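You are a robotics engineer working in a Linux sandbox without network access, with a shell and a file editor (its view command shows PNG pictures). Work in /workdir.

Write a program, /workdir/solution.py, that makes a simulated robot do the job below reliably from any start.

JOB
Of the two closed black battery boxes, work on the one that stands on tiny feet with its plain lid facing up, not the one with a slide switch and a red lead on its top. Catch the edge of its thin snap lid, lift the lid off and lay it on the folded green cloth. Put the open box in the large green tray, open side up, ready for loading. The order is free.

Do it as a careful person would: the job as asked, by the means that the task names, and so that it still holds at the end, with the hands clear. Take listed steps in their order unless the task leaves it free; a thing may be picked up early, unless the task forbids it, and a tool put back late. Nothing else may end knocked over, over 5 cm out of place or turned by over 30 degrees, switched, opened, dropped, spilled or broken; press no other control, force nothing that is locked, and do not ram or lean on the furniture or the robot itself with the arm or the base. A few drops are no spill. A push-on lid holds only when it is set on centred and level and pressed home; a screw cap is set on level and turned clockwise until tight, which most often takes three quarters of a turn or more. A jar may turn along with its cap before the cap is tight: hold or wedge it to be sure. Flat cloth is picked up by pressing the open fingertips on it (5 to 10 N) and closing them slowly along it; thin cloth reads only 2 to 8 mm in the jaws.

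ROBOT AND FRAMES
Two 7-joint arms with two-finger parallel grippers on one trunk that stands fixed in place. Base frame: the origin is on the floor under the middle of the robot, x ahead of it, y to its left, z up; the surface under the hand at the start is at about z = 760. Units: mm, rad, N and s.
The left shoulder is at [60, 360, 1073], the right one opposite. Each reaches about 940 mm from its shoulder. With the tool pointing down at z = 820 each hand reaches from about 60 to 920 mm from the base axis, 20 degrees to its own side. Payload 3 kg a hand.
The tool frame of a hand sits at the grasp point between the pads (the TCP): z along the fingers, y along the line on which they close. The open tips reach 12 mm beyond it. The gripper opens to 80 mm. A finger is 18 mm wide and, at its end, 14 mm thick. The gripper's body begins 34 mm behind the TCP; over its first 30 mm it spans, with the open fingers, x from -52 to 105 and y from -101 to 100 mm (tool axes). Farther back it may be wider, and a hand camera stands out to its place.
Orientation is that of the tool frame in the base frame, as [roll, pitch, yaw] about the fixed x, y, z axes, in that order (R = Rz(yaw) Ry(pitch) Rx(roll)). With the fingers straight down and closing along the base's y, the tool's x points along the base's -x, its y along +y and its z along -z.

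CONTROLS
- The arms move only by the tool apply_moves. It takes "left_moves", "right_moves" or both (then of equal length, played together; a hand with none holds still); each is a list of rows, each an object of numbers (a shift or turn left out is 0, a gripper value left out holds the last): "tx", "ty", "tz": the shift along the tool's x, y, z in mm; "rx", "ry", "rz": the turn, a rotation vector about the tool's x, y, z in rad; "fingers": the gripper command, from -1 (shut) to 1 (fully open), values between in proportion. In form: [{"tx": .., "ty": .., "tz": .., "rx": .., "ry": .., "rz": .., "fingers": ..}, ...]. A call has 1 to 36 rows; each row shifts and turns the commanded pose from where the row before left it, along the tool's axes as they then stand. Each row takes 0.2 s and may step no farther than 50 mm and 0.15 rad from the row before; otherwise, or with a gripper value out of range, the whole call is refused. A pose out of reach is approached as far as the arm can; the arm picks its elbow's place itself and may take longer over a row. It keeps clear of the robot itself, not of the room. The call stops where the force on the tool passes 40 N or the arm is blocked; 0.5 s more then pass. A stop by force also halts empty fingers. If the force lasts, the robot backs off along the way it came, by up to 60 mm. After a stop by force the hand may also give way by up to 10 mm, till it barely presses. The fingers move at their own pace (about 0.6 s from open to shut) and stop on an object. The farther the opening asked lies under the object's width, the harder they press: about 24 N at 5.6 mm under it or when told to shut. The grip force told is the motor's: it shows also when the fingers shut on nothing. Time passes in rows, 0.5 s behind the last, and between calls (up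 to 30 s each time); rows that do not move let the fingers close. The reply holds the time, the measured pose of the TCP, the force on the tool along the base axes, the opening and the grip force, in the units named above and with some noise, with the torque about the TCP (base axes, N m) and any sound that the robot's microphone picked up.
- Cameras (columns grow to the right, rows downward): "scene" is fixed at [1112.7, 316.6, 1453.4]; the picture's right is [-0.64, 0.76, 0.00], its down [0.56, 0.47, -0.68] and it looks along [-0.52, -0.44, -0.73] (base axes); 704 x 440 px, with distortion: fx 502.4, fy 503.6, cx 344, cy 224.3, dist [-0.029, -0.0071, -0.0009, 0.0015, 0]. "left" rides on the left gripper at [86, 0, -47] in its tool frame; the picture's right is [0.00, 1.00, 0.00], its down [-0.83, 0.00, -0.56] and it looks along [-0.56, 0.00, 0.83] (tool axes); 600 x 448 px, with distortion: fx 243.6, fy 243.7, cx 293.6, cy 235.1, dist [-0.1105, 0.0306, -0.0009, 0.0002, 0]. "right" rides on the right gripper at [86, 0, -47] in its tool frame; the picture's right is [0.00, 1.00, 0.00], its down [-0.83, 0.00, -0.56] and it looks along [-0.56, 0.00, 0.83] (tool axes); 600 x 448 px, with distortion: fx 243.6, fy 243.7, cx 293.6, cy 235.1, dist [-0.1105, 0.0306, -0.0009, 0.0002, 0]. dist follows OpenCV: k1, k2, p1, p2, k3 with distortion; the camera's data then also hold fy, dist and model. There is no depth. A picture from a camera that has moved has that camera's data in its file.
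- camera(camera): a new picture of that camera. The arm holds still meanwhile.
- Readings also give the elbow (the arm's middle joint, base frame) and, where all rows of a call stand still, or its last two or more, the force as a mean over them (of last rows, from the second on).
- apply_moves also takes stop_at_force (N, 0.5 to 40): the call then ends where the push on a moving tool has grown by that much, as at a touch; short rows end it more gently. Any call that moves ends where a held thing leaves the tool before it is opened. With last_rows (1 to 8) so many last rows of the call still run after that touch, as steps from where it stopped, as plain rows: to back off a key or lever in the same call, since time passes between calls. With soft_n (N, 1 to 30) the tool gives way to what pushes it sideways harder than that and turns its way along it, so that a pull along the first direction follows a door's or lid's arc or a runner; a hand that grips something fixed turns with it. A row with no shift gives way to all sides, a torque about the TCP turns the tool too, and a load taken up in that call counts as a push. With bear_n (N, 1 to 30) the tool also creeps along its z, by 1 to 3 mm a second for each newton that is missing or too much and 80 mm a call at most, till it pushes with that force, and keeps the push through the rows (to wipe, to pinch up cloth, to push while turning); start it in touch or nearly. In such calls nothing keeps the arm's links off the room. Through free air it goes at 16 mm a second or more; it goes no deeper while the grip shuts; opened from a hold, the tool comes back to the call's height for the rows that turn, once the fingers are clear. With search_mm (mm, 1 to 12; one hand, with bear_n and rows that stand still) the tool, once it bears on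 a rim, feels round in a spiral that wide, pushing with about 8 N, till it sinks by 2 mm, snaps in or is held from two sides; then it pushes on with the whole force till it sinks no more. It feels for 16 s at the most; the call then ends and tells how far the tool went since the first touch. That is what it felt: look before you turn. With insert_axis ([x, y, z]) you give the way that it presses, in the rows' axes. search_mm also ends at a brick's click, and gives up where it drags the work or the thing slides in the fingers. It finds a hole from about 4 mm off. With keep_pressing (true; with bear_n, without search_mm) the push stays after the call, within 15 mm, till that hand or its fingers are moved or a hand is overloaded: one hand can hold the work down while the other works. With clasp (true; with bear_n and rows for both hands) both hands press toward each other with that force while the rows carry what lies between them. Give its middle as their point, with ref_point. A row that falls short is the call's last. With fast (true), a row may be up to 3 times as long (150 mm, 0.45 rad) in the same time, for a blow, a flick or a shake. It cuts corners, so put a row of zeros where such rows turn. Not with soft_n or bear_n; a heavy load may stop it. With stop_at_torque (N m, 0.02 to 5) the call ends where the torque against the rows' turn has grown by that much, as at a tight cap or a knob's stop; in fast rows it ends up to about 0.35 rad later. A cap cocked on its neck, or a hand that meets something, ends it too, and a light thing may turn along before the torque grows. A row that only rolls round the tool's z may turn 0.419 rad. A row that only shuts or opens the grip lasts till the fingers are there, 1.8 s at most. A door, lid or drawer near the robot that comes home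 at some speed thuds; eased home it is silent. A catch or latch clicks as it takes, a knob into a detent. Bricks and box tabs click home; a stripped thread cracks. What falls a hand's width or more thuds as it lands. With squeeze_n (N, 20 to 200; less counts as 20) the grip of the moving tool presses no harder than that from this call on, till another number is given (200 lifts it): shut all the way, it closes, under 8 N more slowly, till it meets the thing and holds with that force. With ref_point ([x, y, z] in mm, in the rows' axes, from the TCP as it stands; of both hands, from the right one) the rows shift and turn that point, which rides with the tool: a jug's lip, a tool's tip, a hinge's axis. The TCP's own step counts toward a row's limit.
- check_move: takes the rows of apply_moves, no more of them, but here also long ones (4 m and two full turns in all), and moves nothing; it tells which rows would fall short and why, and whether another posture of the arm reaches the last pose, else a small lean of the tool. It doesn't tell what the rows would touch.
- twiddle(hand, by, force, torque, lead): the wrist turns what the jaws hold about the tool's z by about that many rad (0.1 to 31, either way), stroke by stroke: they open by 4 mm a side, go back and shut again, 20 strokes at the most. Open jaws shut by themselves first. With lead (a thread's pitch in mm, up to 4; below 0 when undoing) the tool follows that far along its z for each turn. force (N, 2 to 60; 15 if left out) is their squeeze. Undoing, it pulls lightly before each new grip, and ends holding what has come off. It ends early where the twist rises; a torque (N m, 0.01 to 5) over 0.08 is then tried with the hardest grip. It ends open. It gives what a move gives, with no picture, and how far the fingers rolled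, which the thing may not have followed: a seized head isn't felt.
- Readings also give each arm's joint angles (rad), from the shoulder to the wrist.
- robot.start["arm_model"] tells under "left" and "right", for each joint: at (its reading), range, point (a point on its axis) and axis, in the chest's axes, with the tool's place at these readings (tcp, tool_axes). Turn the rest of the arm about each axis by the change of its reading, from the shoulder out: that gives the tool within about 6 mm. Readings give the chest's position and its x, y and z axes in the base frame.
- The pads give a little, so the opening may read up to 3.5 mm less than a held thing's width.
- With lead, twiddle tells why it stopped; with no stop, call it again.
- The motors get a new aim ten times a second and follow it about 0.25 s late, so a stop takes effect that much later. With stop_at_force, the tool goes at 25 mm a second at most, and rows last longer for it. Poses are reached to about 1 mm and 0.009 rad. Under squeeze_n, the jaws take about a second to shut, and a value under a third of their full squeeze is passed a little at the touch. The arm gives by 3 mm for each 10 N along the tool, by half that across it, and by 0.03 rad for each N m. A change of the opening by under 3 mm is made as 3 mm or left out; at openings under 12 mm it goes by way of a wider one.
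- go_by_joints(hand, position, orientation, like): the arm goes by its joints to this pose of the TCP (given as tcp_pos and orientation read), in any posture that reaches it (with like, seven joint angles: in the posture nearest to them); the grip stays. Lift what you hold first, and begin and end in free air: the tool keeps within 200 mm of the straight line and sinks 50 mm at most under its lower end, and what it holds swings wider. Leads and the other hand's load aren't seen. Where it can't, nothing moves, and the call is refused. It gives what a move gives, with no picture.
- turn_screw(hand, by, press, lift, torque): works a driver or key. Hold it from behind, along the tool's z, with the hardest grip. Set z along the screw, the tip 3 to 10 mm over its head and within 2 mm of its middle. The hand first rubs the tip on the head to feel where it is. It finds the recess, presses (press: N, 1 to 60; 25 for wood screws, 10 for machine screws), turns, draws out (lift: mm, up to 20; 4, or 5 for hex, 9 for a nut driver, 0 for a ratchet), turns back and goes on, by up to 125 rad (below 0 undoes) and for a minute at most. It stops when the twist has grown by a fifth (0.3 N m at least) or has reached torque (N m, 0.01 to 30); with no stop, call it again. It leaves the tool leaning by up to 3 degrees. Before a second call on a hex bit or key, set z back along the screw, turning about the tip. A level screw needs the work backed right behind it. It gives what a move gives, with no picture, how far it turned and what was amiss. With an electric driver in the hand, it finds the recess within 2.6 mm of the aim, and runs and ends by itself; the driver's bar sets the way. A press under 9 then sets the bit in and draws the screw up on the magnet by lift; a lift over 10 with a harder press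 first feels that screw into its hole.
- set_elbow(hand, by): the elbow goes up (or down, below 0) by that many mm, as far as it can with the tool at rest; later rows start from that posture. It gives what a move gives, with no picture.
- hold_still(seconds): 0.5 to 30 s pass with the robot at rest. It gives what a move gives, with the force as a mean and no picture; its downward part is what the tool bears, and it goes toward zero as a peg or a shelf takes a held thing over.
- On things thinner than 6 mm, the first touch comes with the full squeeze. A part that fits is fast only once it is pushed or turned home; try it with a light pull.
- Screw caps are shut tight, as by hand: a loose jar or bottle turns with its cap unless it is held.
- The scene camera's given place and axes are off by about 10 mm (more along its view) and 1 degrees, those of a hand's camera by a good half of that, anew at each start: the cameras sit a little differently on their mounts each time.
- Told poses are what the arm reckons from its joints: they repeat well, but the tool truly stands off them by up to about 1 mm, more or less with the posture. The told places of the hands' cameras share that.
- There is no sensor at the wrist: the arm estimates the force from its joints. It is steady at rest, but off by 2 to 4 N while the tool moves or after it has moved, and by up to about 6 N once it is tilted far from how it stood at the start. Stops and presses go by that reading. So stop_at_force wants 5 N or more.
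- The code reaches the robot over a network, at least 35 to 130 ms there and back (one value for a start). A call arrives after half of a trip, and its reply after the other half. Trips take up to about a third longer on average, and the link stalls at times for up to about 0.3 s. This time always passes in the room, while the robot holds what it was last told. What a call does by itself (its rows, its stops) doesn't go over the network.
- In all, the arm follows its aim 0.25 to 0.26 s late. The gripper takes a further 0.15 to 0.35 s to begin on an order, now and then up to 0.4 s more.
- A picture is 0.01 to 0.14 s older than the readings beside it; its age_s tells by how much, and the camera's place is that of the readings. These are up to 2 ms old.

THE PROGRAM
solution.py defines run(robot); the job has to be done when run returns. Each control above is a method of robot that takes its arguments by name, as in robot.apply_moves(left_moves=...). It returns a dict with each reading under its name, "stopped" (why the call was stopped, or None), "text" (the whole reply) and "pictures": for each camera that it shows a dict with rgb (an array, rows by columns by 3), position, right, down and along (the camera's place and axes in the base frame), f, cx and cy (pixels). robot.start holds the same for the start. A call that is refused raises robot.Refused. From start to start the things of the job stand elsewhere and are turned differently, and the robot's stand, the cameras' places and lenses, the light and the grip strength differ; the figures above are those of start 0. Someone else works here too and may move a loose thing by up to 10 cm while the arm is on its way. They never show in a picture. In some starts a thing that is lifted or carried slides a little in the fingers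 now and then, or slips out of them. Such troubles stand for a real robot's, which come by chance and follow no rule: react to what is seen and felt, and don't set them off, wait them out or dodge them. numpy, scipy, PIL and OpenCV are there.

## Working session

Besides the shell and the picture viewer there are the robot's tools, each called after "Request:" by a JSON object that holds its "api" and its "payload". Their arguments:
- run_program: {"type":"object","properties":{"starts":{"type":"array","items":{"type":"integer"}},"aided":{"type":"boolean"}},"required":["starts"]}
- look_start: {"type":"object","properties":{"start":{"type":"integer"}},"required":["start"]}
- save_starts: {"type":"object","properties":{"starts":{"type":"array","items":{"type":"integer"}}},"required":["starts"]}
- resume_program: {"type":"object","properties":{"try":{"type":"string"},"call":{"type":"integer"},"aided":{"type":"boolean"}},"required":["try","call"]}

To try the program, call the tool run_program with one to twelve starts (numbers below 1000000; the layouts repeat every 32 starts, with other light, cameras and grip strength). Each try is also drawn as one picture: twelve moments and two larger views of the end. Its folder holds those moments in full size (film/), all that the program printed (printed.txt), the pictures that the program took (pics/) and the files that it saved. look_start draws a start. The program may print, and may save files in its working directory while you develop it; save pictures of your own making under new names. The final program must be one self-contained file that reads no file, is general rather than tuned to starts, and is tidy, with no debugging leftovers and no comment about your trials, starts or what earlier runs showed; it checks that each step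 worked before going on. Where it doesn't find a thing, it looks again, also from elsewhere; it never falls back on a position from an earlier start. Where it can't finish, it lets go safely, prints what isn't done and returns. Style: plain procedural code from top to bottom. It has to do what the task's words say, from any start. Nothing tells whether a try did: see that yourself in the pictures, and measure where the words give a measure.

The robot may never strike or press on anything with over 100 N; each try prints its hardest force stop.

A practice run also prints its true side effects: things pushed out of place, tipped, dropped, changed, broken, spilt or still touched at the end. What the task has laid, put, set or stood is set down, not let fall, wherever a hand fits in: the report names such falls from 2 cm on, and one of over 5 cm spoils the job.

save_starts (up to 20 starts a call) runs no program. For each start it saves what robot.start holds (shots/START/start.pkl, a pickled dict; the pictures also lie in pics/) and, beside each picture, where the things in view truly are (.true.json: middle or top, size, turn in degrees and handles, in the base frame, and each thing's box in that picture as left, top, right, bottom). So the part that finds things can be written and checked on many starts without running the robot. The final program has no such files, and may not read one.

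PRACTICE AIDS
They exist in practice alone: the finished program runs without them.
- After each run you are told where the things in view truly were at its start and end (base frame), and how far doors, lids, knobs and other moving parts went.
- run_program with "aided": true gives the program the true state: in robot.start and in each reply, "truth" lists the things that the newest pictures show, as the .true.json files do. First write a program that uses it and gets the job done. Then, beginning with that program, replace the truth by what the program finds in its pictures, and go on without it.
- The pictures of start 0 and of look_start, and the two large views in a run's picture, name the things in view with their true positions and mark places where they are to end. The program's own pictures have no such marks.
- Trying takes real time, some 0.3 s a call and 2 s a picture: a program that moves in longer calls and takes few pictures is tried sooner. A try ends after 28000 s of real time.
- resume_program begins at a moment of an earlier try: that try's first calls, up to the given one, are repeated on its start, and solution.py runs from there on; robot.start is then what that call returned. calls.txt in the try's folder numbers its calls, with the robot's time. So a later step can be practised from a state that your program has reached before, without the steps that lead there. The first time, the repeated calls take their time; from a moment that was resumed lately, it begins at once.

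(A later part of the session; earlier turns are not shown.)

```bash
cd /workdir; cat motion.py geom.py
```

```text
import cv2
import numpy as np
from scipy.optimize import least_squares
from scipy.spatial.transform import Rotation

TABLE_Z = 760.5
RIM_Z = TABLE_Z + 28
CLEAR_Z = TABLE_Z + 75
LOW_Z = TABLE_Z + 61
LID_Z = TABLE_Z + 70
HOP_Z = TABLE_Z + 170
TIP = 12.0
BOX = np.array([68.0, 32.0, 19.0])
CORNERS = [[-1, -1], [-1, 1], [1, 1], [1, -1]]
GREEN_SIZE = {"tray": (216, 136, TABLE_Z + 26), "cloth": (140, 140, TABLE_Z + 18)}
SEAM_DEPTHS = (2.1, 1.9, 2.3, 1.6, 2.7, 3.1, 1.2, 2.0, 3.4, 0.8, 2.5, 2.9, 3.8)
LOOSE_DEPTHS = (1.3, 0.8)
FINGER_SHAPE = ((1, 0), (7, 0), (14, 0), (21, 0), (28, 15), (35, 27))
EDGE_GRIPS = [[[s, -1], [s, 1]] for s in np.linspace(-0.7, 0.7, 11)] + [[[-1, s], [1, s]] for s in (-0.5, 0, 0.5)]
TOP_TOUCHES = [[[s, t], [s + u, t + 0.01 - u]] for s in np.linspace(-0.8, 0.8, 9) for t in (-0.6, 0, 0.6) for u in (0, 0.01)]
FINGER_ROW = 310
CAMERA = np.array([86.0, 0.0, -47.0])
CAMERA_TILT = np.radians(34)
MOUNT_SPREAD = np.array([4, 4, 8, 0.01, 0.01, 0.01])
FREE_FIT = np.array([10, 10, 10, 0.2, 0.2, 0.2])
LEVEL_FIT = np.array([10, 10, 0.3, 0.2, 0.005, 0.005])
TOOL_DOWN = np.diag([-1.0, 1.0, -1.0])
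LEAN = np.radians(-25)
SHOULDER = {"left": np.array([60.0, 360.0, 1073.0]), "right": np.array([60.0, -360.0, 1073.0])}
YAW_MIDDLE = {"left": np.radians(-67), "right": np.radians(67)}
VIEW_TURN = {"left": (np.radians(-184), LEAN), "right": (0.0, np.radians(-10))}
REST = {"left": [540.0, 330.0, 1000.0], "right": [500.0, -500.0, 1000.0]}
SURVEY = {"right": [(600, -160, 255, -40, -10), (580, -200, 280, 30, -30), (630, -220, 265, 110, -15), (560, -380, 285, 0, -15)],
          "left": [(680, 170, 240, 0, -22), (720, 210, 250, -90, -20), (840, 170, 205, -180, -25), (790, 100, 240, -180, -28)]}
LOOKOUTS = [(780, 130), (650, -50), (620, -330), (620, 280), (800, -150), (450, 0), (850, 330), (700, -520)]

now = {}
mount = {}
places = {}


def wrap(angle, period=2 * np.pi):
    return (angle + period / 2) % period - period / 2


def heading(yaw):
    return np.array([np.cos(yaw), np.sin(yaw), 0.0])


def axes(yaw, pitch=0.0, roll=0.0):
    """Tool axes. The camera looks toward yaw; a negative pitch raises it over the fingers."""
    lean = Rotation.from_euler("YX", [-pitch, roll]).as_matrix()
    return Rotation.from_euler("z", yaw).as_matrix() @ TOOL_DOWN @ lean


def bearing(hand, point):
    return np.arctan2(point[1] - SHOULDER[hand][1], point[0] - SHOULDER[hand][0])


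def wrist_yaw(hand, point, yaw):
    """The same yaw, counted inside the range that the wrist can roll through."""
    middle = bearing(hand, point) + YAW_MIDDLE[hand]
    return middle + wrap(yaw - middle)


def tool(hand):
    """Measured place and (yaw, pitch, roll) of a hand."""
    place = np.array(now[hand + "_tcp_pos"], float)
    roll, pitch, yaw = now[hand + "_orientation"]
    return place, np.array([wrist_yaw(hand, place, yaw + np.pi), pitch, wrap(roll + np.pi)])


def note(reply):
    """Keeps the newest readings, and listens for the lid's catch."""
    now.update(reply)
    heard = "".join(line for line in reply["text"].splitlines() if line.startswith("heard"))
    if "pop" in heard or "snap" in heard:
        now["unsnapped"] = heard.rfind("pop") > heard.rfind("snap")


def play(robot, hand, rows, **options):
    """Plays rows on one hand and tells whether they ran to their end."""
    for first in range(0, len(rows), 36):
        note(robot.apply_moves(**{hand + "_moves": rows[first:first + 36]}, **options))
        if now["stopped"]:
            return False
    return True


def move(robot, hand, place, turn=None, gap=None, step=40.0, **options):
    """Goes in a straight line to a place and a turn (yaw, pitch, roll)."""
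    start, start_turn = tool(hand)
    place = np.asarray(place, float)
    turn = start_turn if turn is None else np.array([wrist_yaw(hand, place, turn[0]), *turn[1:], 0.0][:3])
    count = int(max(np.linalg.norm(place - start) / step, np.abs(turn - start_turn).sum() / 0.14)) + 1
    rows, before = [], axes(*start_turn)
    for i in range(1, count + 1):
        after = axes(*(start_turn + (turn - start_turn) * i / count))
        values = [*(before.T @ (place - start) / count), *Rotation.from_matrix(before.T @ after).as_rotvec()]
        rows.append(dict(zip(("tx", "ty", "tz", "rx", "ry", "rz"), map(float, values))))
        before = after
    if gap is not None:
        rows[0]["fingers"] = gap / 40.0 - 1.0
    return play(robot, hand, rows + [{}, {}], **options)


def fingers(robot, hand, gap, **options):
    play(robot, hand, [{"fingers": gap / 40.0 - 1.0}], **options)


def camera_pose(pic, fix=None):
    """Place and axes of the camera that took pic, with its mount's error taken out."""
    fix = mount.get(pic["hand"], np.zeros(6)) if fix is None else fix
    frame = np.column_stack([pic["right"], pic["down"], pic["along"]])
    return pic["position"] + frame @ fix[:3], frame @ Rotation.from_rotvec(fix[3:6]).as_matrix()


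def project(pic, points):
    """Pixels (column, row) of points in the base frame."""
    place, frame = camera_pose(pic)
    local = (np.asarray(points, float) - place) @ frame
    depth = np.maximum(local[..., 2], 1.0)
    x, y = local[..., 0] / depth, local[..., 1] / depth
    k1, k2, p1, p2, k3 = pic["dist"]
    r2 = np.minimum(x * x + y * y, 4.0)
    gain = 1 + r2 * (k1 + r2 * (k2 + r2 * k3))
    column = (x * gain + 2 * p1 * x * y + p2 * (r2 + 2 * x * x)) * pic["f"] + pic["cx"]
    row = (y * gain + 2 * p2 * x * y + p1 * (r2 + 2 * y * y)) * pic["fy"] + pic["cy"]
    return np.stack([column, row], -1)


def on_plane(pic, points, z, fix=None):
    """Where the rays that were aimed at points meet the level z, given the mount's error fix."""
    place, frame = camera_pose(pic)
    true_place, true_frame = camera_pose(pic, fix)
    rays = (points - place) @ frame @ true_frame.T
    return true_place + rays * ((z - true_place[2]) / rays[..., 2:])


def grid(centre, z, half, pitch):
    """Points of a level square about centre: rows run along x, columns along y."""
    ticks = np.arange(-half, half + pitch / 2, pitch)
    x, y = np.meshgrid(centre[0] + ticks, centre[1] + ticks, indexing="ij")
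    return np.dstack([x, y, np.full_like(x, z)])


def sample(pic, image, points):
    """Values of image at points, and which of them are in sight."""
    pixels = project(pic, points).astype(np.float32)
    column, row = pixels[..., 0], pixels[..., 1]
    seen = (column > 1) & (column < image.shape[1] - 2) & (row > 1) & (row < FINGER_ROW)
    return cv2.remap(image, column, row, cv2.INTER_LINEAR), seen


def table_matches(first, second, centre, reach):
    """Pairs of points at which two pictures show the same patch of the table top."""
    points, size = grid(centre, TABLE_Z, 260, 1.0), 14
    (a, seen_a), (b, seen_b) = (sample(p, np.log(p["rgb"].mean(2, dtype=np.float32) + 8), points) for p in (first, second))
    a, b = (cv2.GaussianBlur(v, (0, 0), 0.8) - cv2.GaussianBlur(v, (0, 0), 5) for v in (a, b))
    wide, pairs = size + reach, []
    for i in range(wide, len(points) - wide, 16):
        for j in range(wide, len(points) - wide, 16):
            patch, area = np.s_[i - size:i + size + 1, j - size:j + size + 1], np.s_[i - wide:i + wide + 1, j - wide:j + wide + 1]
            if not (seen_a[patch].all() and seen_b[area].all()):
                continue
            fit = cv2.matchTemplate(b[area], a[patch], cv2.TM_CCOEFF_NORMED)
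            u, v = np.unravel_index(fit.argmax(), fit.shape)
            if fit[u, v] < 0.65 or min(u, v) == 0 or max(u, v) == 2 * reach:
                continue
            peak = fit[u - 1:u + 2, v - 1:v + 2]
            slope = np.array([peak[2, 1] - peak[0, 1], peak[1, 2] - peak[1, 0]]) / 2
            twist = (peak[0, 0] + peak[2, 2] - peak[0, 2] - peak[2, 0]) / 4
            bend = -np.array([[peak[:, 1] @ [1, -2, 1], twist], [twist, peak[1] @ [1, -2, 1]]])
            if np.linalg.eigvalsh(bend)[0] > 0.03:
                shift = np.array([u, v]) - reach + np.linalg.solve(bend, slope)
                pairs.append([points[i, j], points[i, j] + [*shift, 0]])
    return np.array(pairs).reshape(-1, 2, 3)


def calibrate(pics, centre):
    """Finds the mount error that makes several views of the table agree; gives the count of agreeing patches."""
    hand = pics[0]["hand"]
    mount[hand] = np.zeros(6)
    for reach in (22, 6):
        sets = [(a, b, table_matches(a, b, centre, reach)) for i, a in enumerate(pics) for b in pics[:i]]

        def gaps(fix):
            return np.concatenate([on_plane(a, m[:, 0], TABLE_Z, fix) - on_plane(b, m[:, 1], TABLE_Z, fix) for a, b, m in sets])[:, :2]

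        fix = mount[hand]
        for scale in (12.0, 6.0, 3.0, 1.5, 0.7, 0.5, 0.5):
            weight = 1 / (1 + (gaps(fix) ** 2).sum(1, keepdims=True) / scale ** 2)
            fix = least_squares(lambda f: np.append(gaps(f) * weight, f / MOUNT_SPREAD), fix, x_scale=MOUNT_SPREAD).x
        mount[hand] = fix
    return int((np.hypot(*gaps(fix).T) < 1.0).sum())
```

```bash
cd /workdir; cat vision.py
```

```text
def ramp(value, low, high):
    return np.clip((value - low) / (high - low), 0, 1)


def channels(pic):
    return cv2.split(np.log(cv2.GaussianBlur(pic["rgb"].astype(np.float32), (0, 0), 0.7) + 4))


def paleness(pic):
    """Low on black plastic, high on all that is lighter or more coloured."""
    red, green, blue = channels(pic)
    return 2 * np.maximum(red, green) - blue


def greenness(pic, kind):
    """+1 where the picture has the green of the tray or the cloth, -1 where it has not, 0 on black."""
    red, green, blue = channels(pic)
    over_red, over_blue = green - red, green - blue
    pure = ramp(over_red - 0.7 * over_blue, 0.0, 0.06) * ramp(over_red, 0.25, 0.33)
    match = ramp(over_red, -0.03, 0.04) * ramp(over_red + over_blue, 0.2, 0.3) * (pure if kind == "cloth" else 1 - pure)
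    black = ramp(over_red, -0.28, -0.2) * ramp(over_red + over_blue, 0.3, 0.2) * ramp(green, 4.3, 4.0)
    return (2 * match - 1) * (1 - black)


def turned(top, yaw):
    """A square top view, turned so that its rows run along yaw."""
    middle = (len(top) - 1) / 2
    return cv2.warpAffine(top, cv2.getRotationMatrix2D((middle, middle), -np.degrees(yaw), 1), top.shape)


def turned_place(centre, yaw, cell, count, pitch):
    along, across = (np.array(cell) - (count - 1) / 2) * pitch
    return (along * heading(yaw) + across * heading(yaw + np.pi / 2))[:2] + centre[:2]


def window(top, length, width, pitch):
    return cv2.blur(top, (2 * round(width / pitch / 2) + 1, 2 * round(length / pitch / 2) + 1), borderType=cv2.BORDER_CONSTANT)


def find_green(pics, kind, near, half=330.0):
    """Best place for the tray or the cloth: middle, yaw and the share of its top that shows its green."""
    (length, width, z), pitch = GREEN_SIZE[kind], 3.0
    views = [sample(pic, greenness(pic, kind), grid(near, z, half, pitch)) for pic in pics]
    top = np.float32(sum(v * seen for v, seen in views) / np.maximum(sum(seen for _, seen in views), 1))
    best = {"share": -1.0}
    for yaw in np.radians(np.arange(0, 180, 2)):
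        score = window(turned(top, yaw), length, width, pitch)
        if score.max() > best["share"]:
            cell = np.unravel_index(score.argmax(), score.shape)
            best = {"share": float(score.max()), "yaw": yaw, "at": turned_place(near, yaw, cell, len(top), pitch)}
    return best


def dark_rectangles(pic, near, z, half):
    """Poses (x, y, z, yaw, 0, 0) of evenly dark rectangles of the box's size, the clearest first."""
    (length, width), pitch = BOX[:2], 1.5
    top, seen = sample(pic, paleness(pic), grid(near, z, half, pitch))
    found = []
    for yaw in np.radians(np.arange(0, 180, 5)):
        view, whole = turned(top, yaw), window(turned(np.float32(seen), yaw), length + 6, width + 6, pitch) > 0.99
        inside = window(view, length - 8, width - 8, pitch)
        spread = np.sqrt(np.maximum(window(view * view, length - 8, width - 8, pitch) - inside ** 2, 0))
        flank, end = window(view, length - 8, 4, pitch), window(view, 4, width - 8, pitch)
        sides = [np.roll(strip, round(way * (reach / 2 + 4) / pitch), axis) - inside
                 for strip, reach, axis in ((flank, width, 1), (end, length, 0)) for way in (-1, 1)]
        score = (0.5 * np.min(sides, 0) + 0.5 * np.mean(sides, 0) - spread) * whole
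        for cell in np.argwhere((score > 0.15) & (score == cv2.dilate(score, np.ones((15, 15))))):
            found.append((score[tuple(cell)], np.array([*turned_place(near, yaw, cell, len(top), pitch), z, yaw, 0, 0])))
    poses = []
    for _, pose in sorted(found, key=lambda item: -item[0]):
        if all(np.hypot(*(pose - other)[:2]) > 22 for other in poses):
            poses.append(pose)
    return poses[:6]


def face_axes(pose):
    return Rotation.from_euler("ZYX", pose[3:6]).as_matrix()


def face_points(pose, shares):
    """Points of a box's top face, given as shares (-1 to 1) of its half length and half width."""
    return pose[:3] + (np.asarray(shares) * BOX[:2] / 2) @ face_axes(pose)[:, :2].T


def face_edges(pic, pose, reach):
    """Points on the face's border, the outward directions there, and the edges that the picture has along them."""
    flanks, ends = np.linspace(-0.85, 0.85, 22), np.linspace(-0.75, 0.75, 10)
    shares = np.array([[s, way] for way in (-1, 1) for s in flanks] + [[way, s] for way in (-1, 1) for s in ends])
    pixels = project(pic, face_points(pose, shares))
    along = project(pic, face_points(pose, shares + 0.05 * (np.abs(shares) < 1))) - pixels
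    out = along[:, ::-1] * [1, -1] / np.linalg.norm(along, axis=1, keepdims=True)
    out *= np.sign((out * (pixels - pixels.mean(0))).sum(1, keepdims=True))
    steps = np.arange(-reach - 1, reach + 1.1, 0.5)
    rays = np.float32(pixels[:, None] + steps[:, None] * out[:, None])
    profile = cv2.remap(pic["pale"], rays[..., 0], rays[..., 1], cv2.INTER_LINEAR, borderMode=cv2.BORDER_REPLICATE)
    profile = np.minimum(profile, np.percentile(profile[:, 0], 70) + 0.75)
    rise = profile[:, 4:] - profile[:, :-4]
    pick = (rise * (1 - 0.3 * np.abs(steps[2:-2]) / reach)).argmax(1)
    seen = (pixels > 3).all(1) & (pixels < [pic["pale"].shape[1] - 3, FINGER_ROW]).all(1)
    clear = rise[np.arange(len(pick)), pick] > 0.2
    return shares[seen], out[seen], (pixels + steps[2:-2][pick, None] * out)[seen], clear[seen]


def fit_face(pics, guess, spread):
    """Fits the top face of the box or the lid to the pictures. Gives its pose and the share of its border that is seen."""
    start, spread = np.append(guess, 0.5), np.append(spread, 0.3)
    pose = start
    for reach in (12, 10, 8, 6, 4, 4):
        found = [face_edges(pic, pose, reach) for pic in pics]
        clear = np.concatenate([edges[3] for edges in found])
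        if clear.sum() < 15:
            return guess, 0.0

        def offsets(p):
            return np.concatenate([((project(pic, face_points(p, shares)) - edge) * out).sum(1) - p[6]
                                   for pic, (shares, out, edge, _) in zip(pics, found)])

        for scale in (reach / 2, reach / 4):
            weight = clear / (1 + (offsets(pose) / scale) ** 2)
            pose = least_squares(lambda p: np.append(offsets(p) * weight, 2 * (p - start) / spread), pose, x_scale=spread).x
    return pose[:6], float(np.mean(clear & (np.abs(offsets(pose)) < 1.5)))


def face_marks(pic, pose):
    """How much the face shows of red and of any pattern; both are near zero on a plain lid."""
    points = face_points(pose, np.dstack(np.meshgrid(np.linspace(-0.85, 0.85, 84), np.linspace(-0.75, 0.75, 35))))
    red, green, _ = (sample(pic, channel, points)[0] for channel in channels(pic))
    pattern = cv2.GaussianBlur(green, (0, 0), 1.2) - cv2.GaussianBlur(green, (0, 0), 7)
    return float(np.percentile(red - green, 98) - np.median(red - green)), float(pattern.std())
```

```bash
cd /workdir; cat job.py
```

```text
def apart(a, b):
    return np.hypot(a[0] - b[0], a[1] - b[1])


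def overreach(hand, place, turn):
    """How far beyond the arm's length the wrist would have to go."""
    along, out = axes(*turn)[:, 2], heading(bearing(hand, place))
    out = out - (out @ along) * along
    return np.linalg.norm(place - 207 * along - 88 * out / np.linalg.norm(out) - SHOULDER[hand]) - 712


def reachable(hand, place, turn):
    """That place, or the nearest one toward the shoulder at which the arm is not fully stretched."""
    place = np.array(place, float)
    while overreach(hand, place, turn) > -3:
        place -= 3 * heading(bearing(hand, place))
    return place


def rise(robot, hand):
    here = tool(hand)[0]
    if here[2] < CLEAR_Z - 3:
        move(robot, hand, [*here[:2], CLEAR_Z], step=15)


def travel(robot, hand, place, turn, gap=None):
    """Takes an empty hand over the top of everything to a place, with the other hand out of its way."""
    other = "left" if hand == "right" else "right"
    if apart(tool(other)[0], place) < 330 and apart(tool(other)[0], REST[other]) > 20:
        rest(robot, other)
    rise(robot, hand)
    if not move(robot, hand, place, turn, gap):
        rise(robot, hand)
        move(robot, hand, place, turn, gap)


def rest(robot, hand):
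    rise(robot, hand)
    move(robot, hand, REST[hand], VIEW_TURN[hand])


def look(robot, hand):
    note(robot.camera(camera=hand))
    pic = dict(now["pictures"][hand], hand=hand)
    pic["pale"] = paleness(pic)
    return pic


def view(robot, hand, target, height, turn=None, aside=0.0):
    """Takes a picture of target from that height over the table, or from as near as the arm gets."""
    turn = VIEW_TURN[hand] if turn is None else turn
    back = height * np.tan(CAMERA_TILT + turn[1] - np.radians(10))
    eye = [*target[:2], TABLE_Z + height] - back * heading(turn[0]) + aside * heading(turn[0] + np.pi / 2)
    travel(robot, hand, reachable(hand, eye - axes(*turn) @ CAMERA, turn), turn)
    return look(robot, hand)


def hand_for(point):
    return "right" if apart(point, SHOULDER["right"]) < min(770, apart(point, SHOULDER["left"]) + 150) else "left"


def survey(robot, hand):
    """Looks over the table from several sides and calibrates the hand's camera on these pictures."""
    pics = []
    for shift in (0, 60):
        pics += [view(robot, hand, (x + shift, y + shift), height, np.radians(turn)) for x, y, height, *turn in SURVEY[hand]]
        if calibrate(pics, np.mean(SURVEY[hand], 0)[:2] + [40, 40]) > 100:
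            return pics
    raise RuntimeError(f"the {hand} camera could not be calibrated")


def locate_green(robot, kind, pics, near):
    """Finds the tray or the cloth in pics, or else by looking from other places."""
    for spot in [near, *LOOKOUTS, None]:
        found = find_green(pics, kind, near)
        if 0.1 < found["share"] < 0.6:
            found = find_green([view(robot, hand_for(found["at"]), found["at"], 290)], kind, found["at"])
        if found["share"] > 0.45:
            places[kind] = found
            return
        if spot is not None:
            pics, near = [view(robot, hand_for(spot), spot, 290)], spot
    raise RuntimeError(f"the green {kind} was not found")


def follow_green(pic, kind):
    """Brings the place of the tray or the cloth up to date; tells whether it is still where it was."""
    old, found = places[kind], find_green([pic], kind, places[kind]["at"], 260)
    if found["share"] > 0.05:
        places[kind] = found
    return found["share"] > 0.2 and apart(found["at"], old["at"]) < 15


def inside(points, at, yaw, size, margin):
    """Which of the points lie within a rectangle that is grown by margin."""
    local = (np.asarray(points)[..., :2] - at[:2]) @ Rotation.from_euler("z", yaw).as_matrix()[:2, :2]
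    return (np.abs(local) < np.array(size[:2]) / 2 + margin).all(-1)


def within(kind, points, margin):
    return inside(points, places[kind]["at"], places[kind]["yaw"], GREEN_SIZE[kind], margin)


def lies_on(kind, pose):
    """Whether the box or the lid lies level and wholly in the tray or on the cloth."""
    return within(kind, face_points(pose, CORNERS), -2).all() and np.hypot(*pose[4:]) < np.radians(10) and pose[2] < RIM_Z


def ground(points, box):
    """How high the table, the tray, the cloth and the box stand at points."""
    z = np.where(within("tray", points, -7), TABLE_Z + 2, np.where(within("tray", points, 3), RIM_Z, TABLE_Z))
    z = np.maximum(z, within("cloth", points, 10) * (TABLE_Z + 20))
    return np.maximum(z, inside(points, box, box[3], BOX, 1.5) * box[2])


def inspect(robot, near):
    """Looks closely at a place from two sides. Lists what may be the box or its lid as (hollow, pose), nearest first."""
    pics = [view(robot, hand_for(near), near, 175, aside=aside) for aside in (-55, 55)]
    guesses = [guess for pic in pics for z in (20, 3) for guess in dark_rectangles(pic, near, TABLE_Z + z, 180)]
    things = []
    for pose, share in sorted((fit_face(pics, guess, FREE_FIT) for guess in guesses), key=lambda fit: -fit[1]):
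        known = [other for _, other in things] + places["others"]
        if share > 0.6 and -4 < pose[2] - TABLE_Z < 45 and all(apart(pose, other) > 15 for other in known):
            red, pattern = np.min([face_marks(pic, pose) for pic in pics], 0)
            log("  thing", np.round(pose[:3], 1), np.round(np.degrees(pose[3:]), 1), round(share, 2), round(red, 2), round(pattern, 2))
            if red < 0.22 or within("tray", pose, 0):
                things.append((pattern > 0.13, pose))
    return sorted(things, key=lambda thing: apart(thing[1], near))


def sightings(robot, near):
    """Yields what is seen at near, and then at other places where something black shows."""
    yield inspect(robot, near)
    for lookout in [near, *LOOKOUTS]:
        for spot in dark_rectangles(view(robot, hand_for(lookout), lookout, 260), lookout, TABLE_Z + 12, 280)[:4]:
            if all(apart(spot, other) > 15 for other in places["others"]):
                yield inspect(robot, spot)


def seek_box(robot):
    """Finds the box. Gives whether it is open, and the pose of its top."""
    for things in sightings(robot, places["box"]):
        for hollow, pose in sorted(things, key=lambda thing: not thing[0]):
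            if face_points(pose, CORNERS)[:, 2].min() > TABLE_Z + 10 + 18 * within("cloth", pose, 0):
                places["box"] = pose
                places["lead"] += wrap(pose[3] - places["lead"], np.pi)
                return hollow, pose
        if "lid" in places and any(apart(pose, places["box"]) < 60 for _, pose in things):
            return True, places["box"]
    raise RuntimeError("the battery box was not found standing on its feet")


def seek_lid(robot, box):
    """Finds the lid once it is off the box, and gives the pose of its top."""
    for things in sightings(robot, places.get("lid", box)):
        for hollow, pose in things:
            if apart(pose, box) > 15 and (not hollow or apart(pose, places.get("lid", box)) < 100):
                places["lid"] = pose
                return pose
    raise RuntimeError("the lid was not found")


def pick_out_box(pics):
    """Tells the box with the plain lid from the other black things, whose places are kept. Gives its rough place."""
    plain, places["others"] = [], []
    for pic in pics:
        for guess in dark_rectangles(pic, LOOKOUTS[0], TABLE_Z + 20, 280):
            pose, share = fit_face([pic], guess, LEVEL_FIT)
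            red, pattern = face_marks(pic, pose)
            if share > 0.6 and red < 0.15 and pattern < 0.1:
                plain.append((red + pattern - share / 10, pose))
            else:
                places["others"].append(pose)
    near = min(plain, key=lambda item: item[0])[1] if plain else LOOKOUTS[0]
    places["others"] = [pose for pose in places["others"] if apart(pose, near) > 25]
    return near


def grip_yaw(hand, point, yaw):
    """That yaw or its opposite: the left camera goes on the far side of the fingers, the right one on the near side."""
    middle = bearing(hand, point) + np.radians(-147 if hand == "left" else -10)
    return middle + wrap(yaw - middle, np.pi)


def best_grip(pose, box, choices):
    """The pair of points on the lid that the fingers can best get down to. Gives a score, their middle, yaw and distance."""
    found = []
    for ends in choices:
        first, second = face_points(pose, ends)
        span = second - first
        yaw = np.arctan2(span[1], span[0]) + np.pi / 2
        finger = np.array([[*(edge + way * out * heading(yaw - np.pi / 2) + side * heading(yaw))[:2], up]
                           for edge, way in ((first, -1), (second, 1)) for out, up in FINGER_SHAPE for side in (-10, 0, 10)])
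        bite = min(min(first[2], second[2]) - (ground(finger, box) - finger[:, 2]).max(), 5)
        score = bite - abs(span[2]) / 3 - np.abs(np.sum(ends, 0)).sum() - apart(first, second) / 70
        found.append((score, (first + second) / 2, yaw, apart(first, second)))
    return max(found, key=lambda grip: grip[0])


def hover(robot, hand, pose, offset, turn, gap):
    """Brings the open hand over the box and looks again. Gives its pose, or None if it seems to have been moved."""
    travel(robot, hand, pose[:3] + offset, turn, gap)
    fresh, share = fit_face([look(robot, hand)], pose, LEVEL_FIT)
    log("  hover", np.round(fresh[:3], 1), np.round(np.degrees(fresh[3:]), 1), round(share, 2))
    if share > 0.55 and apart(fresh, pose) < 6:
        return fresh
    confirmed = "doubted" in places and apart(pose, places["doubted"]) < 4
    places["doubted"] = pose
    return pose if confirmed else None


def holding(hand):
    """Whether the jaws are pressed onto something."""
    return now[hand + "_finger_gap"] > 0.6 and now[hand + "_gripper_force"] > 5


def lower(robot, hand, z):
    """Lowers the hand gently until it touches, which is expected with the TCP at z. Gives the height reached."""
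    (x, y, _), turn = tool(hand)
    move(robot, hand, [x, y, z + 10], turn, step=5, stop_at_force=8)
    for _ in range(2):
        if tool(hand)[0][2] > z + 3:
            move(robot, hand, [x, y, z - 6], turn, step=1.5, stop_at_force=5)
    return tool(hand)[0][2]


def let_go(robot, hand):
    """Opens the jaws a little if they hold something, and takes the hand up."""
    if holding(hand):
        fingers(robot, hand, min(now[hand + "_finger_gap"] + 10, 80))
    rise(robot, hand)


def set_down(robot, hand, below=20.0):
    """Lowers the held thing, which reaches that far below the TCP, till it rests, and lets go. Tells whether it was still held."""
    if holding(hand):
        lower(robot, hand, TABLE_Z + below + 20 * within("cloth", tool(hand)[0], 0))
    held = holding(hand)
    let_go(robot, hand)
    return held


def carry(robot, hand, kind, offset, turn):
    """Carries the held thing over the tray or the cloth, following it if it was moved. Tells whether it arrived."""
    first = places[kind]["at"]
    for _ in range(3):
        wanted = [*places[kind]["at"], 0] + offset
        goal = reachable(hand, wanted, turn)
        if apart(goal, wanted) > 30 or apart(places[kind]["at"], first) > 140:
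            return False
        if not (move(robot, hand, goal, turn, step=25) and holding(hand)):
            return False
        if follow_green(look(robot, hand), kind):
            return True
    return False


def bring_aside(robot, hand):
    """Takes the held thing to the table beside the tray, where both hands reach."""
    spot = [*places["tray"]["at"], tool(hand)[0][2]] - 185 * heading(bearing("left", places["tray"]["at"]) - 0.4)
    return move(robot, hand, spot, step=20)


def stand_in_tray(robot, hand, pitch):
    """Lifts the box till its lead hangs free, lays the plug in one end of the tray and draws the box to the other."""
    flipped = np.cos(tool(hand)[1][0] - places["lead"]) < 0
    toward = bearing("left", places["tray"]["at"]) + np.radians(10) if hand == "left" else np.radians(25) - np.pi * flipped
    along = toward + wrap(places["tray"]["yaw"] - toward, np.pi)
    lead = along - np.radians(15)
    if hand == "left":
        lead = np.clip(lead, toward - np.radians(60), toward + np.radians(30))
    turn = (lead + np.pi * (flipped or hand == "left"), pitch)
    shift = 10 * heading(turn[0]) * (hand == "left")
    start = 70 * heading(along) + 15 * heading(along + np.pi / 2) - 36 * heading(lead) + shift
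    places["lead"] = lead
    if not (move(robot, hand, [*tool(hand)[0][:2], HOP_Z], step=25) and carry(robot, hand, "tray", start + [0, 0, HOP_Z], turn)):
        return False
    along += wrap(places["tray"]["yaw"] - along, np.pi)
    goal = places["tray"]["at"] + (shift - 40 * heading(along) - 8 * heading(lead))[:2]
    for spot in np.linspace(tool(hand)[0][:2], goal, 10):
        if tool(hand)[0][2] > CLEAR_Z + 3 and not move(robot, hand, [*spot, CLEAR_Z], turn, step=15):
            return False
    return move(robot, hand, [*goal, TABLE_Z + 42], turn, step=15)


def move_box(robot, pose):
    """Grips the box by its long sides and stands it in the tray. Tells whether it was held till it stood."""
    hand = hand_for(pose)
    yaw = grip_yaw(hand, pose, pose[3])
    lean, shift = (LEAN, 10) if hand == "left" else (0.0, 0)
    slope = np.arcsin(face_axes(pose)[:, 2] @ heading(yaw))
    grip_pitch, carry_pitch = lean + max(slope, 0), lean + max(-slope, 0)
    offset = shift * heading(yaw) - BOX[2] / 2 * face_axes(pose)[:, 2] + [0, 0, BOX[2] / 2 + 1]
    pose = hover(robot, hand, pose, offset + [0, 0, 40 if hand == "left" else 65], (yaw, grip_pitch), 42 + 20 * abs(pose[5]))
    if pose is None:
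        return False
    turn, grip = (grip_yaw(hand, pose, pose[3]), grip_pitch), pose[:3] + offset
    move(robot, hand, grip + [0, 0, 30], turn, step=15)
    if not move(robot, hand, grip, turn, step=6, stop_at_force=8) and tool(hand)[0][2] > grip[2] + 6:
        rise(robot, hand)
        return False
    fingers(robot, hand, 0, squeeze_n=200)
    above, side = np.array([*grip[:2], LOW_Z]), heading(turn[0] + np.pi / 2)
    going = holding(hand) and move(robot, hand, above, (turn[0], carry_pitch), step=10)
    if going and apart(grip, places["tray"]["at"]) > 220:
        going = move(robot, hand, above + 110 * side * np.sign(side[:2] @ (places["tray"]["at"] - grip[:2])), step=20)
    if not (going and stand_in_tray(robot, hand, carry_pitch)) and holding(hand):
        bring_aside(robot, hand)
    places["box"] = np.array([*tool(hand)[0][:2], TABLE_Z + BOX[2], tool(hand)[1][0], 0, 0])
    return set_down(robot, hand)


def settle(robot, hand, place, turn):
    """Brings the TCP's height to within about a tenth of a millimetre."""
    move(robot, hand, place, turn, step=3)
    for _ in range(10):
        here, lean = tool(hand)
        if abs(here[2] - place[2]) < 0.11:
            return
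        move(robot, hand, here + 0.7 * (place - here), lean + 0.5 * wrap(np.array([*turn, 0]) - lean))


def dark_rows(pic):
    """How many picture rows the held lid and the box under it cover in front of the fingers, thin leads left out."""
    smooth, middle = cv2.medianBlur(np.uint8(np.clip(35 * pic["pale"], 0, 255)), 15) / 35, round(pic["cx"])
    strip = np.median(smooth[285:140:-1, middle - 25:middle + 26], 1)
    return np.argmax(strip > (strip[:15].mean() + np.percentile(strip, 85)) / 2 + 0.1)


def feel_top(robot, hand, pose, turn):
    """Touches the lid's top with the fingertips close together. Gives the TCP's height there, or None if it is amiss."""
    x, y, top = pose[:3]
    move(robot, hand, [x, y, top + TIP + 9], turn, gap=15, step=15)
    for _ in range(2):
        if tool(hand)[0][2] > top + TIP + 3:
            move(robot, hand, [x, y, top + TIP - 6], turn, step=0.6, stop_at_force=5)
    if not now["stopped"] or abs(tool(hand)[0][2] - TIP - top) > 5:
        return None
    for push in (4,) if now["unsnapped"] else (12, 4):
        play(robot, hand, [{}] * 8, bear_n=push)
    return tool(hand)[0][2]


def lift_lid(robot, pose):
    """Catches the lid's edges at the seam with the fingertips and lifts it off. Tells whether the hand has it."""
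    hand = "right"
    pose = hover(robot, hand, pose, [0, 0, 68], (grip_yaw(hand, pose, pose[3]), 0), 42)
    if pose is None:
        return False
    turn, (x, y) = (grip_yaw(hand, pose, pose[3]), 0), pose[:2]
    touch = feel_top(robot, hand, pose, turn)
    if touch is None:
        rise(robot, hand)
        return False
    move(robot, hand, [x, y, touch + 6], turn)
    seam, loose = list(SEAM_DEPTHS), list(LOOSE_DEPTHS)
    while seam and (loose or not now["unsnapped"]):
        depth = (loose if now["unsnapped"] else seam).pop(0)
        fingers(robot, hand, 42)
        settle(robot, hand, np.array([x, y, touch - depth]), turn)
        z = tool(hand)[0][2]
        fingers(robot, hand, 0, squeeze_n=200)
        log("  pinch", round(touch, 1), depth, round(touch - z, 2), round(touch - tool(hand)[0][2], 2), now["right_finger_gap"], now["unsnapped"])
        if now["right_finger_gap"] < BOX[1] - 4:
            break
        if now["unsnapped"] or not seam:
            before = dark_rows(look(robot, hand))
            if not (move(robot, hand, [x, y, LID_Z], turn, step=4) and holding(hand)):
                return holding(hand)
            grown = dark_rows(look(robot, hand)) - before
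            log("  lift", before, grown, now["right_finger_gap"])
            if grown > 14:
                return True
            if not move(robot, hand, [x, y, touch - depth + 0.5], turn, step=2, stop_at_force=8):
                break
    let_go(robot, hand)
    return False


def come_down_on(robot, hand, spot, yaw, gap):
    """Lowers the fingertips onto a spot, or as far as they get. Gives the hand's turn and the TCP's height."""
    turn = (grip_yaw(hand, spot, yaw), 0)
    if overreach(hand, spot + [0, 0, TIP], turn) > 0:
        turn = (turn[0], LEAN)
    travel(robot, hand, [*spot[:2], CLEAR_Z], turn, gap)
    return turn, lower(robot, hand, spot[2] + TIP)


def pick_lid(robot, hand, pose, box):
    """Takes up the loose lid by two edges where the fingers have room. Tells whether the hand has it."""
    score, middle, yaw, width = best_grip(pose, box, EDGE_GRIPS)
    log("  plan", round(score, 1), np.round(middle, 1), round(np.degrees(yaw)), round(width))
    if score < -4:
        return False
    turn, z = come_down_on(robot, hand, middle, yaw, min(width + 10, 80))
    if z > middle[2] + TIP + 2:
        return False
    if now["stopped"] and z > TABLE_Z + TIP + 10 and apart(middle, box) < 60:
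        settle(robot, hand, np.array([*middle[:2], z + 0.6]), turn)
    fingers(robot, hand, 0, squeeze_n=20)
    log("  picked", round(z - TIP - middle[2], 1), now[hand + "_finger_gap"])
    lowest = min(face_points(pose, CORNERS)[:, 2].min(), z - TIP)
    if holding(hand):
        move(robot, hand, [*middle[:2], z + RIM_Z + 14 - lowest], turn, step=5)
    return holding(hand)


def draw_lid(robot, hand, pose, box):
    """Draws the loose lid under the shut fingertips to where there is more room around it."""
    around = face_points(pose, np.dstack(np.meshgrid(np.linspace(-1.5, 1.5, 25), np.linspace(-2.6, 2.6, 21))))
    shift = min((35 * heading(way) for way in np.radians(np.arange(0, 360, 15))), key=lambda s: ground(around + s, box).mean())
    score, spot, yaw, _ = best_grip(pose, box, TOP_TOUCHES)
    log("  draw", round(score, 1), np.round(spot, 1), round(np.degrees(yaw)), np.round(shift))
    turn, z = come_down_on(robot, hand, spot, yaw, 3)
    if z < spot[2] + TIP + 9:
        move(robot, hand, tool(hand)[0] + shift, turn, step=2.5, bear_n=4)
    places["lid"] = tool(hand)[0]
    rise(robot, hand)


def lay_lid(robot, hand):
    """Lays the held lid in the middle of the cloth; the left hand lays it where the right one can take it."""
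    (_, _, z), turn = tool(hand)
    arrived = False
    for _ in range(2):
        if holding(hand) and not arrived:
            on_edge = now[hand + "_finger_gap"] < 10
            height = np.array([0, 0, max(z, RIM_Z + TIP + 14) + 35 * on_edge])
            if height[2] > tool(hand)[0][2] + 3:
                move(robot, hand, [*tool(hand)[0][:2], height[2]], turn, step=10)
            arrived = carry(robot, hand, "cloth", height, turn) if hand == "right" else bring_aside(robot, hand)
    places["lid"] = tool(hand)[0]
    set_down(robot, hand, TIP)


def prepare(robot):
    """Calibrates both hand cameras and finds the tray, the cloth and the box."""
    pics = survey(robot, "right")
    locate_green(robot, "tray", pics, (620, -150))
    locate_green(robot, "cloth", pics, (620, -330))
    rest(robot, "right")
    places["box"] = pick_out_box(survey(robot, "left")[-2:])
    places["lead"] = 0.0
    log("  mount", *[np.round(mount[h] * [1, 1, 1, 57, 57, 57], 1) for h in mount], places["tray"]["at"], places["cloth"]["at"], places["box"], len(places["others"]))


def work(robot):
    """Looks at how things stand and does the next step, until the box is open in the tray and the lid on the cloth."""
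    misses = 0
    for _ in range(24):
        is_open, box = seek_box(robot)
        if apart(box, places["tray"]["at"]) < 200:
            locate_green(robot, "tray", [view(robot, "right", places["tray"]["at"], 260)], places["tray"]["at"])
        in_tray = now["stood"] and lies_on("tray", box)
        if is_open:
            lid = seek_lid(robot, box)
            locate_green(robot, "cloth", [view(robot, "right", places["cloth"]["at"], 260)], places["cloth"]["at"])
            if lies_on("cloth", lid):
                if in_tray:
                    return
                now["stood"] = move_box(robot, box)
            elif pick_lid(robot, hand_for(lid), lid, box):
                lay_lid(robot, hand_for(lid))
            else:
                draw_lid(robot, hand_for(lid), lid, box)
        elif not in_tray or misses == 3:
            now["stood"], misses = move_box(robot, box), 0
        elif lift_lid(robot, box):
            lay_lid(robot, "right")
        else:
            misses += 1
    raise RuntimeError("too many tries")


def run(robot):
    now.update(robot.start, unsnapped=False, stood=False)
    try:
        prepare(robot)
        work(robot)
        print("Done: the open box stands in the tray and its lid lies on the cloth.")
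    except (RuntimeError, robot.Refused) as trouble:
        print("Not done:", trouble)
    for hand in ("left", "right"):
        rest(robot, hand)
```

```bash
cd /workdir; cat dbg.py res.py mkx.sh sum.sh brief.sh top.py head.py; ls runs | tail -30
```

```text
import pickle as _pk
_run = run
np.set_printoptions(precision=1, suppress=True, linewidth=300)
_recs = []
def log(*a):
    open('log.txt', 'a').write(' '.join(str(x) for x in a) + '\n')
class _Spy:
    def __init__(s, r):
        s.r = r; s.start = r.start; s.Refused = r.Refused; s.n = 0
    def __getattr__(s, name):
        def f(**kw):
            out = getattr(s.r, name)(**kw)
            if name != 'check_move': s.n += 1
            import sys
            fr = sys._getframe(1); who = []
            while fr and fr.f_code.co_name != 'run':
                if fr.f_code.co_name not in ('play', 'move'): who.append(fr.f_code.co_name)
                fr = fr.f_back
            who = '/'.join(who[::-1]).replace('work/', '').replace('/look', '').replace('/view', '')
            if name == 'camera':
                c = kw['camera']; p = out['pictures'][c]
                k = len(_recs)
                tr = [t for t in out.get('truth', []) if any(w in t['name'] for w in ('footed', 'cloth', 'kit tray', 'flat battery box', 'lead'))]
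                _recs.append(dict(call=s.n, cam=c, who=who, truth=tr, mount=dict(mount), places=dict(places), pic={a: b for a, b in p.items() if a != 'rgb'}, jpg=cv2.imencode('.png', p['rgb'])[1],
                                  read={a: b for a, b in out.items() if a not in ('pictures', 'truth', 'text')}))
                _pk.dump(_recs[-1], open(f'rec{k:03d}.pkl', 'wb'))
                log(s.n, 'PIC', k, c[0], who, *[(t['name'][15:], [int(v) for v in t['centre']], int(t['yaw']), t['tilt']) for t in tr if 'footed battery' in t['name'] and 'yaw' in t])
            elif name == 'apply_moves':
                h = 'left' if 'left_moves' in kw else 'right'
                log(s.n, h[0], who, out['clock'], out[h + '_tcp_pos'], out[h + '_orientation'], out[h + '_force'], 'g', out[h + '_finger_gap'], out[h + '_gripper_force'],
                    (out['stopped'] or '').split('):')[-1][:45], *[l for l in out['text'].split('\n') if l.startswith('heard')])
            return out
        return f
def run(robot):
    import builtins
    globals()['print'] = lambda *a: (builtins.print(*a), log('PRINT', *a))
    _run(_Spy(robot))
# res.py RUN CALL [xfile]: build solution.py that resumes work() with the state recorded before CALL
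import sys,recs,pickle,base64,subprocess
d,c=sys.argv[1],int(sys.argv[2])
r=[r for r in recs.load('runs/'+d) if r['call']<=c][-1]
s=base64.b64encode(pickle.dumps((r['mount'],r['places']))).decode()
x=f'''
def prepare(robot):
    import pickle,base64
    m,p=pickle.loads(base64.b64decode("{s}"))
    mount.update(m); places.update(p); now.update(unsnapped=True,stood=True)
    play(robot,'right',[{{}}])
'''+''.join(open(f).read() for f in sys.argv[3:])
open('/tmp/xr.py','w').write(x); subprocess.run(['bash','mkx.sh','/tmp/xr.py'])
cat motion.py geom.py vision.py job.py $1 dbg.py > solution.py
#!/bin/bash
# one line per start of a run: sequence of actions + sounds
for d in runs/$1_start*; do echo "${d:5}: $(python3 - $d <<'P'
import sys,re
out=[];last=None
for l in open(sys.argv[1]+'/log.txt'):
    m=re.match(r'(\d+) [lr] (\S+)',l)
    if m:
        a=[w for w in m[2].split('/') if w in('move_box','lift_lid','lay_lid','pick_lid','draw_lid','bring_aside','seek_box','seek_lid')]
        a=a[-1] if a else last
        if a!=last and not (a or '').startswith('seek'): out.append(f'{a}@{m[1]}')
        last=a
        if 'left the' in l or 'leaves' in l or 'slip' in l: out.append('LOST@'+m[1]+'z'+l.split(']')[0].split()[-1])
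        if 'heard' in l: out.append('('+l.split('heard:')[1].strip()+')')
    elif l.startswith('  pinch'): out.append('p'+l.split()[2])
    elif l.startswith('PRINT'): out.append(l[6:60].strip().split(': the open')[0])
    elif l.startswith('RES'): out.append('\n  '+l.strip())
print(' '.join(out))
P
)"; done
#!/bin/bash
# key lines of a run dir: ./brief.sh 014_start11 [first] [last]
grep -E 'thing (closed|open|lid)|  hover|pinch|lift |PRINT|heard|left the tool|force|block|PIC.*(hover|carry)|^  [a-z]' runs/$1/log.txt | grep -v 'thing other' | sed -E 's/^([0-9]+ [lr] [a-z_\/]+) [0-9.]+ (\[[^]]*\]) \[[^]]*\] \[[^]]*\]/\1 \2/; s/the force on the tool changed by as much as/TOUCH/; s/, /,/g; s/ +/ /g' | cut -c1-130 | sed -n "${2:-1},${3:-40}p"
import sys
exec(open('head.py').read())
ims=[];L=[]
for a in sys.argv[2:]:
    d,_,sel=a.partition(':')
    R=load(d)
    I=[r for r in R if r['cam']=='right' and 'inspect' in r['who']][::2]
    for k in (map(int,sel.split(',')) if sel else [0]):
        if k>=len(I): continue
        r=I[k]; p=P(r); c=r['places']['tray']['at']
        im=sample(p,p['rgb'],grid(c,770,125,1.0))[0][::-1,::-1]
        ims.append((255*(im/255)**0.7).astype(np.uint8)); L.append(f"{d[9:]} c{r['call']}")
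recs.sheet(ims,int(sys.argv[1]),labels=L)
for f in ('motion','geom','vision','job'): exec(open(f+'.py').read())
import recs,time,pickle
np.set_printoptions(precision=1,suppress=True,linewidth=200)
log=print
def P(r):
    p=dict(r['pic'],hand=r['cam']); p['pale']=paleness(p); return p
def T(r,n):
    for t in r['truth']:
        if t['name']==n and 'yaw' in t: return np.array(t.get('centre',t.get('top'))),t['yaw']
def load(d):
    R=recs.load('runs/'+d)
    if 'mount' in R[-1]: mount.update(R[-1]['mount'])
    else:
        calibrate([P(r) for r in R[:4]],(630,-200)); calibrate([P(r) for r in R[4:8]],(800,200))
    return R
def crop(p,c,h=60,sc=3,pale=False):
    u=project(p,c).round().astype(int); im=p['rgb'] if not pale else np.uint8(np.clip((p['pale']-3)*90,0,255))
    im=cv2.getRectSubPix(im,(2*h,2*h),(float(u[0]),float(u[1])))
    if not pale: im=(255*(im/255)**0.6).astype(np.uint8)
    return cv2.resize(im,None,fx=sc,fy=sc,interpolation=cv2.INTER_CUBIC)
025_start45
025_start52
026_start45
027_start23
028_start45
029_start24
029_start25
029_start26
029_start27
029_start28
029_start29
029_start30
029_start45
030_start30
031_start31
031_start32
031_start33
031_start34
031_start35
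031_start56
031_start57
031_start60
031_start61
031_start62
032_start33
033_start33
034_start34
035_start62
036_start57
037_start31
```

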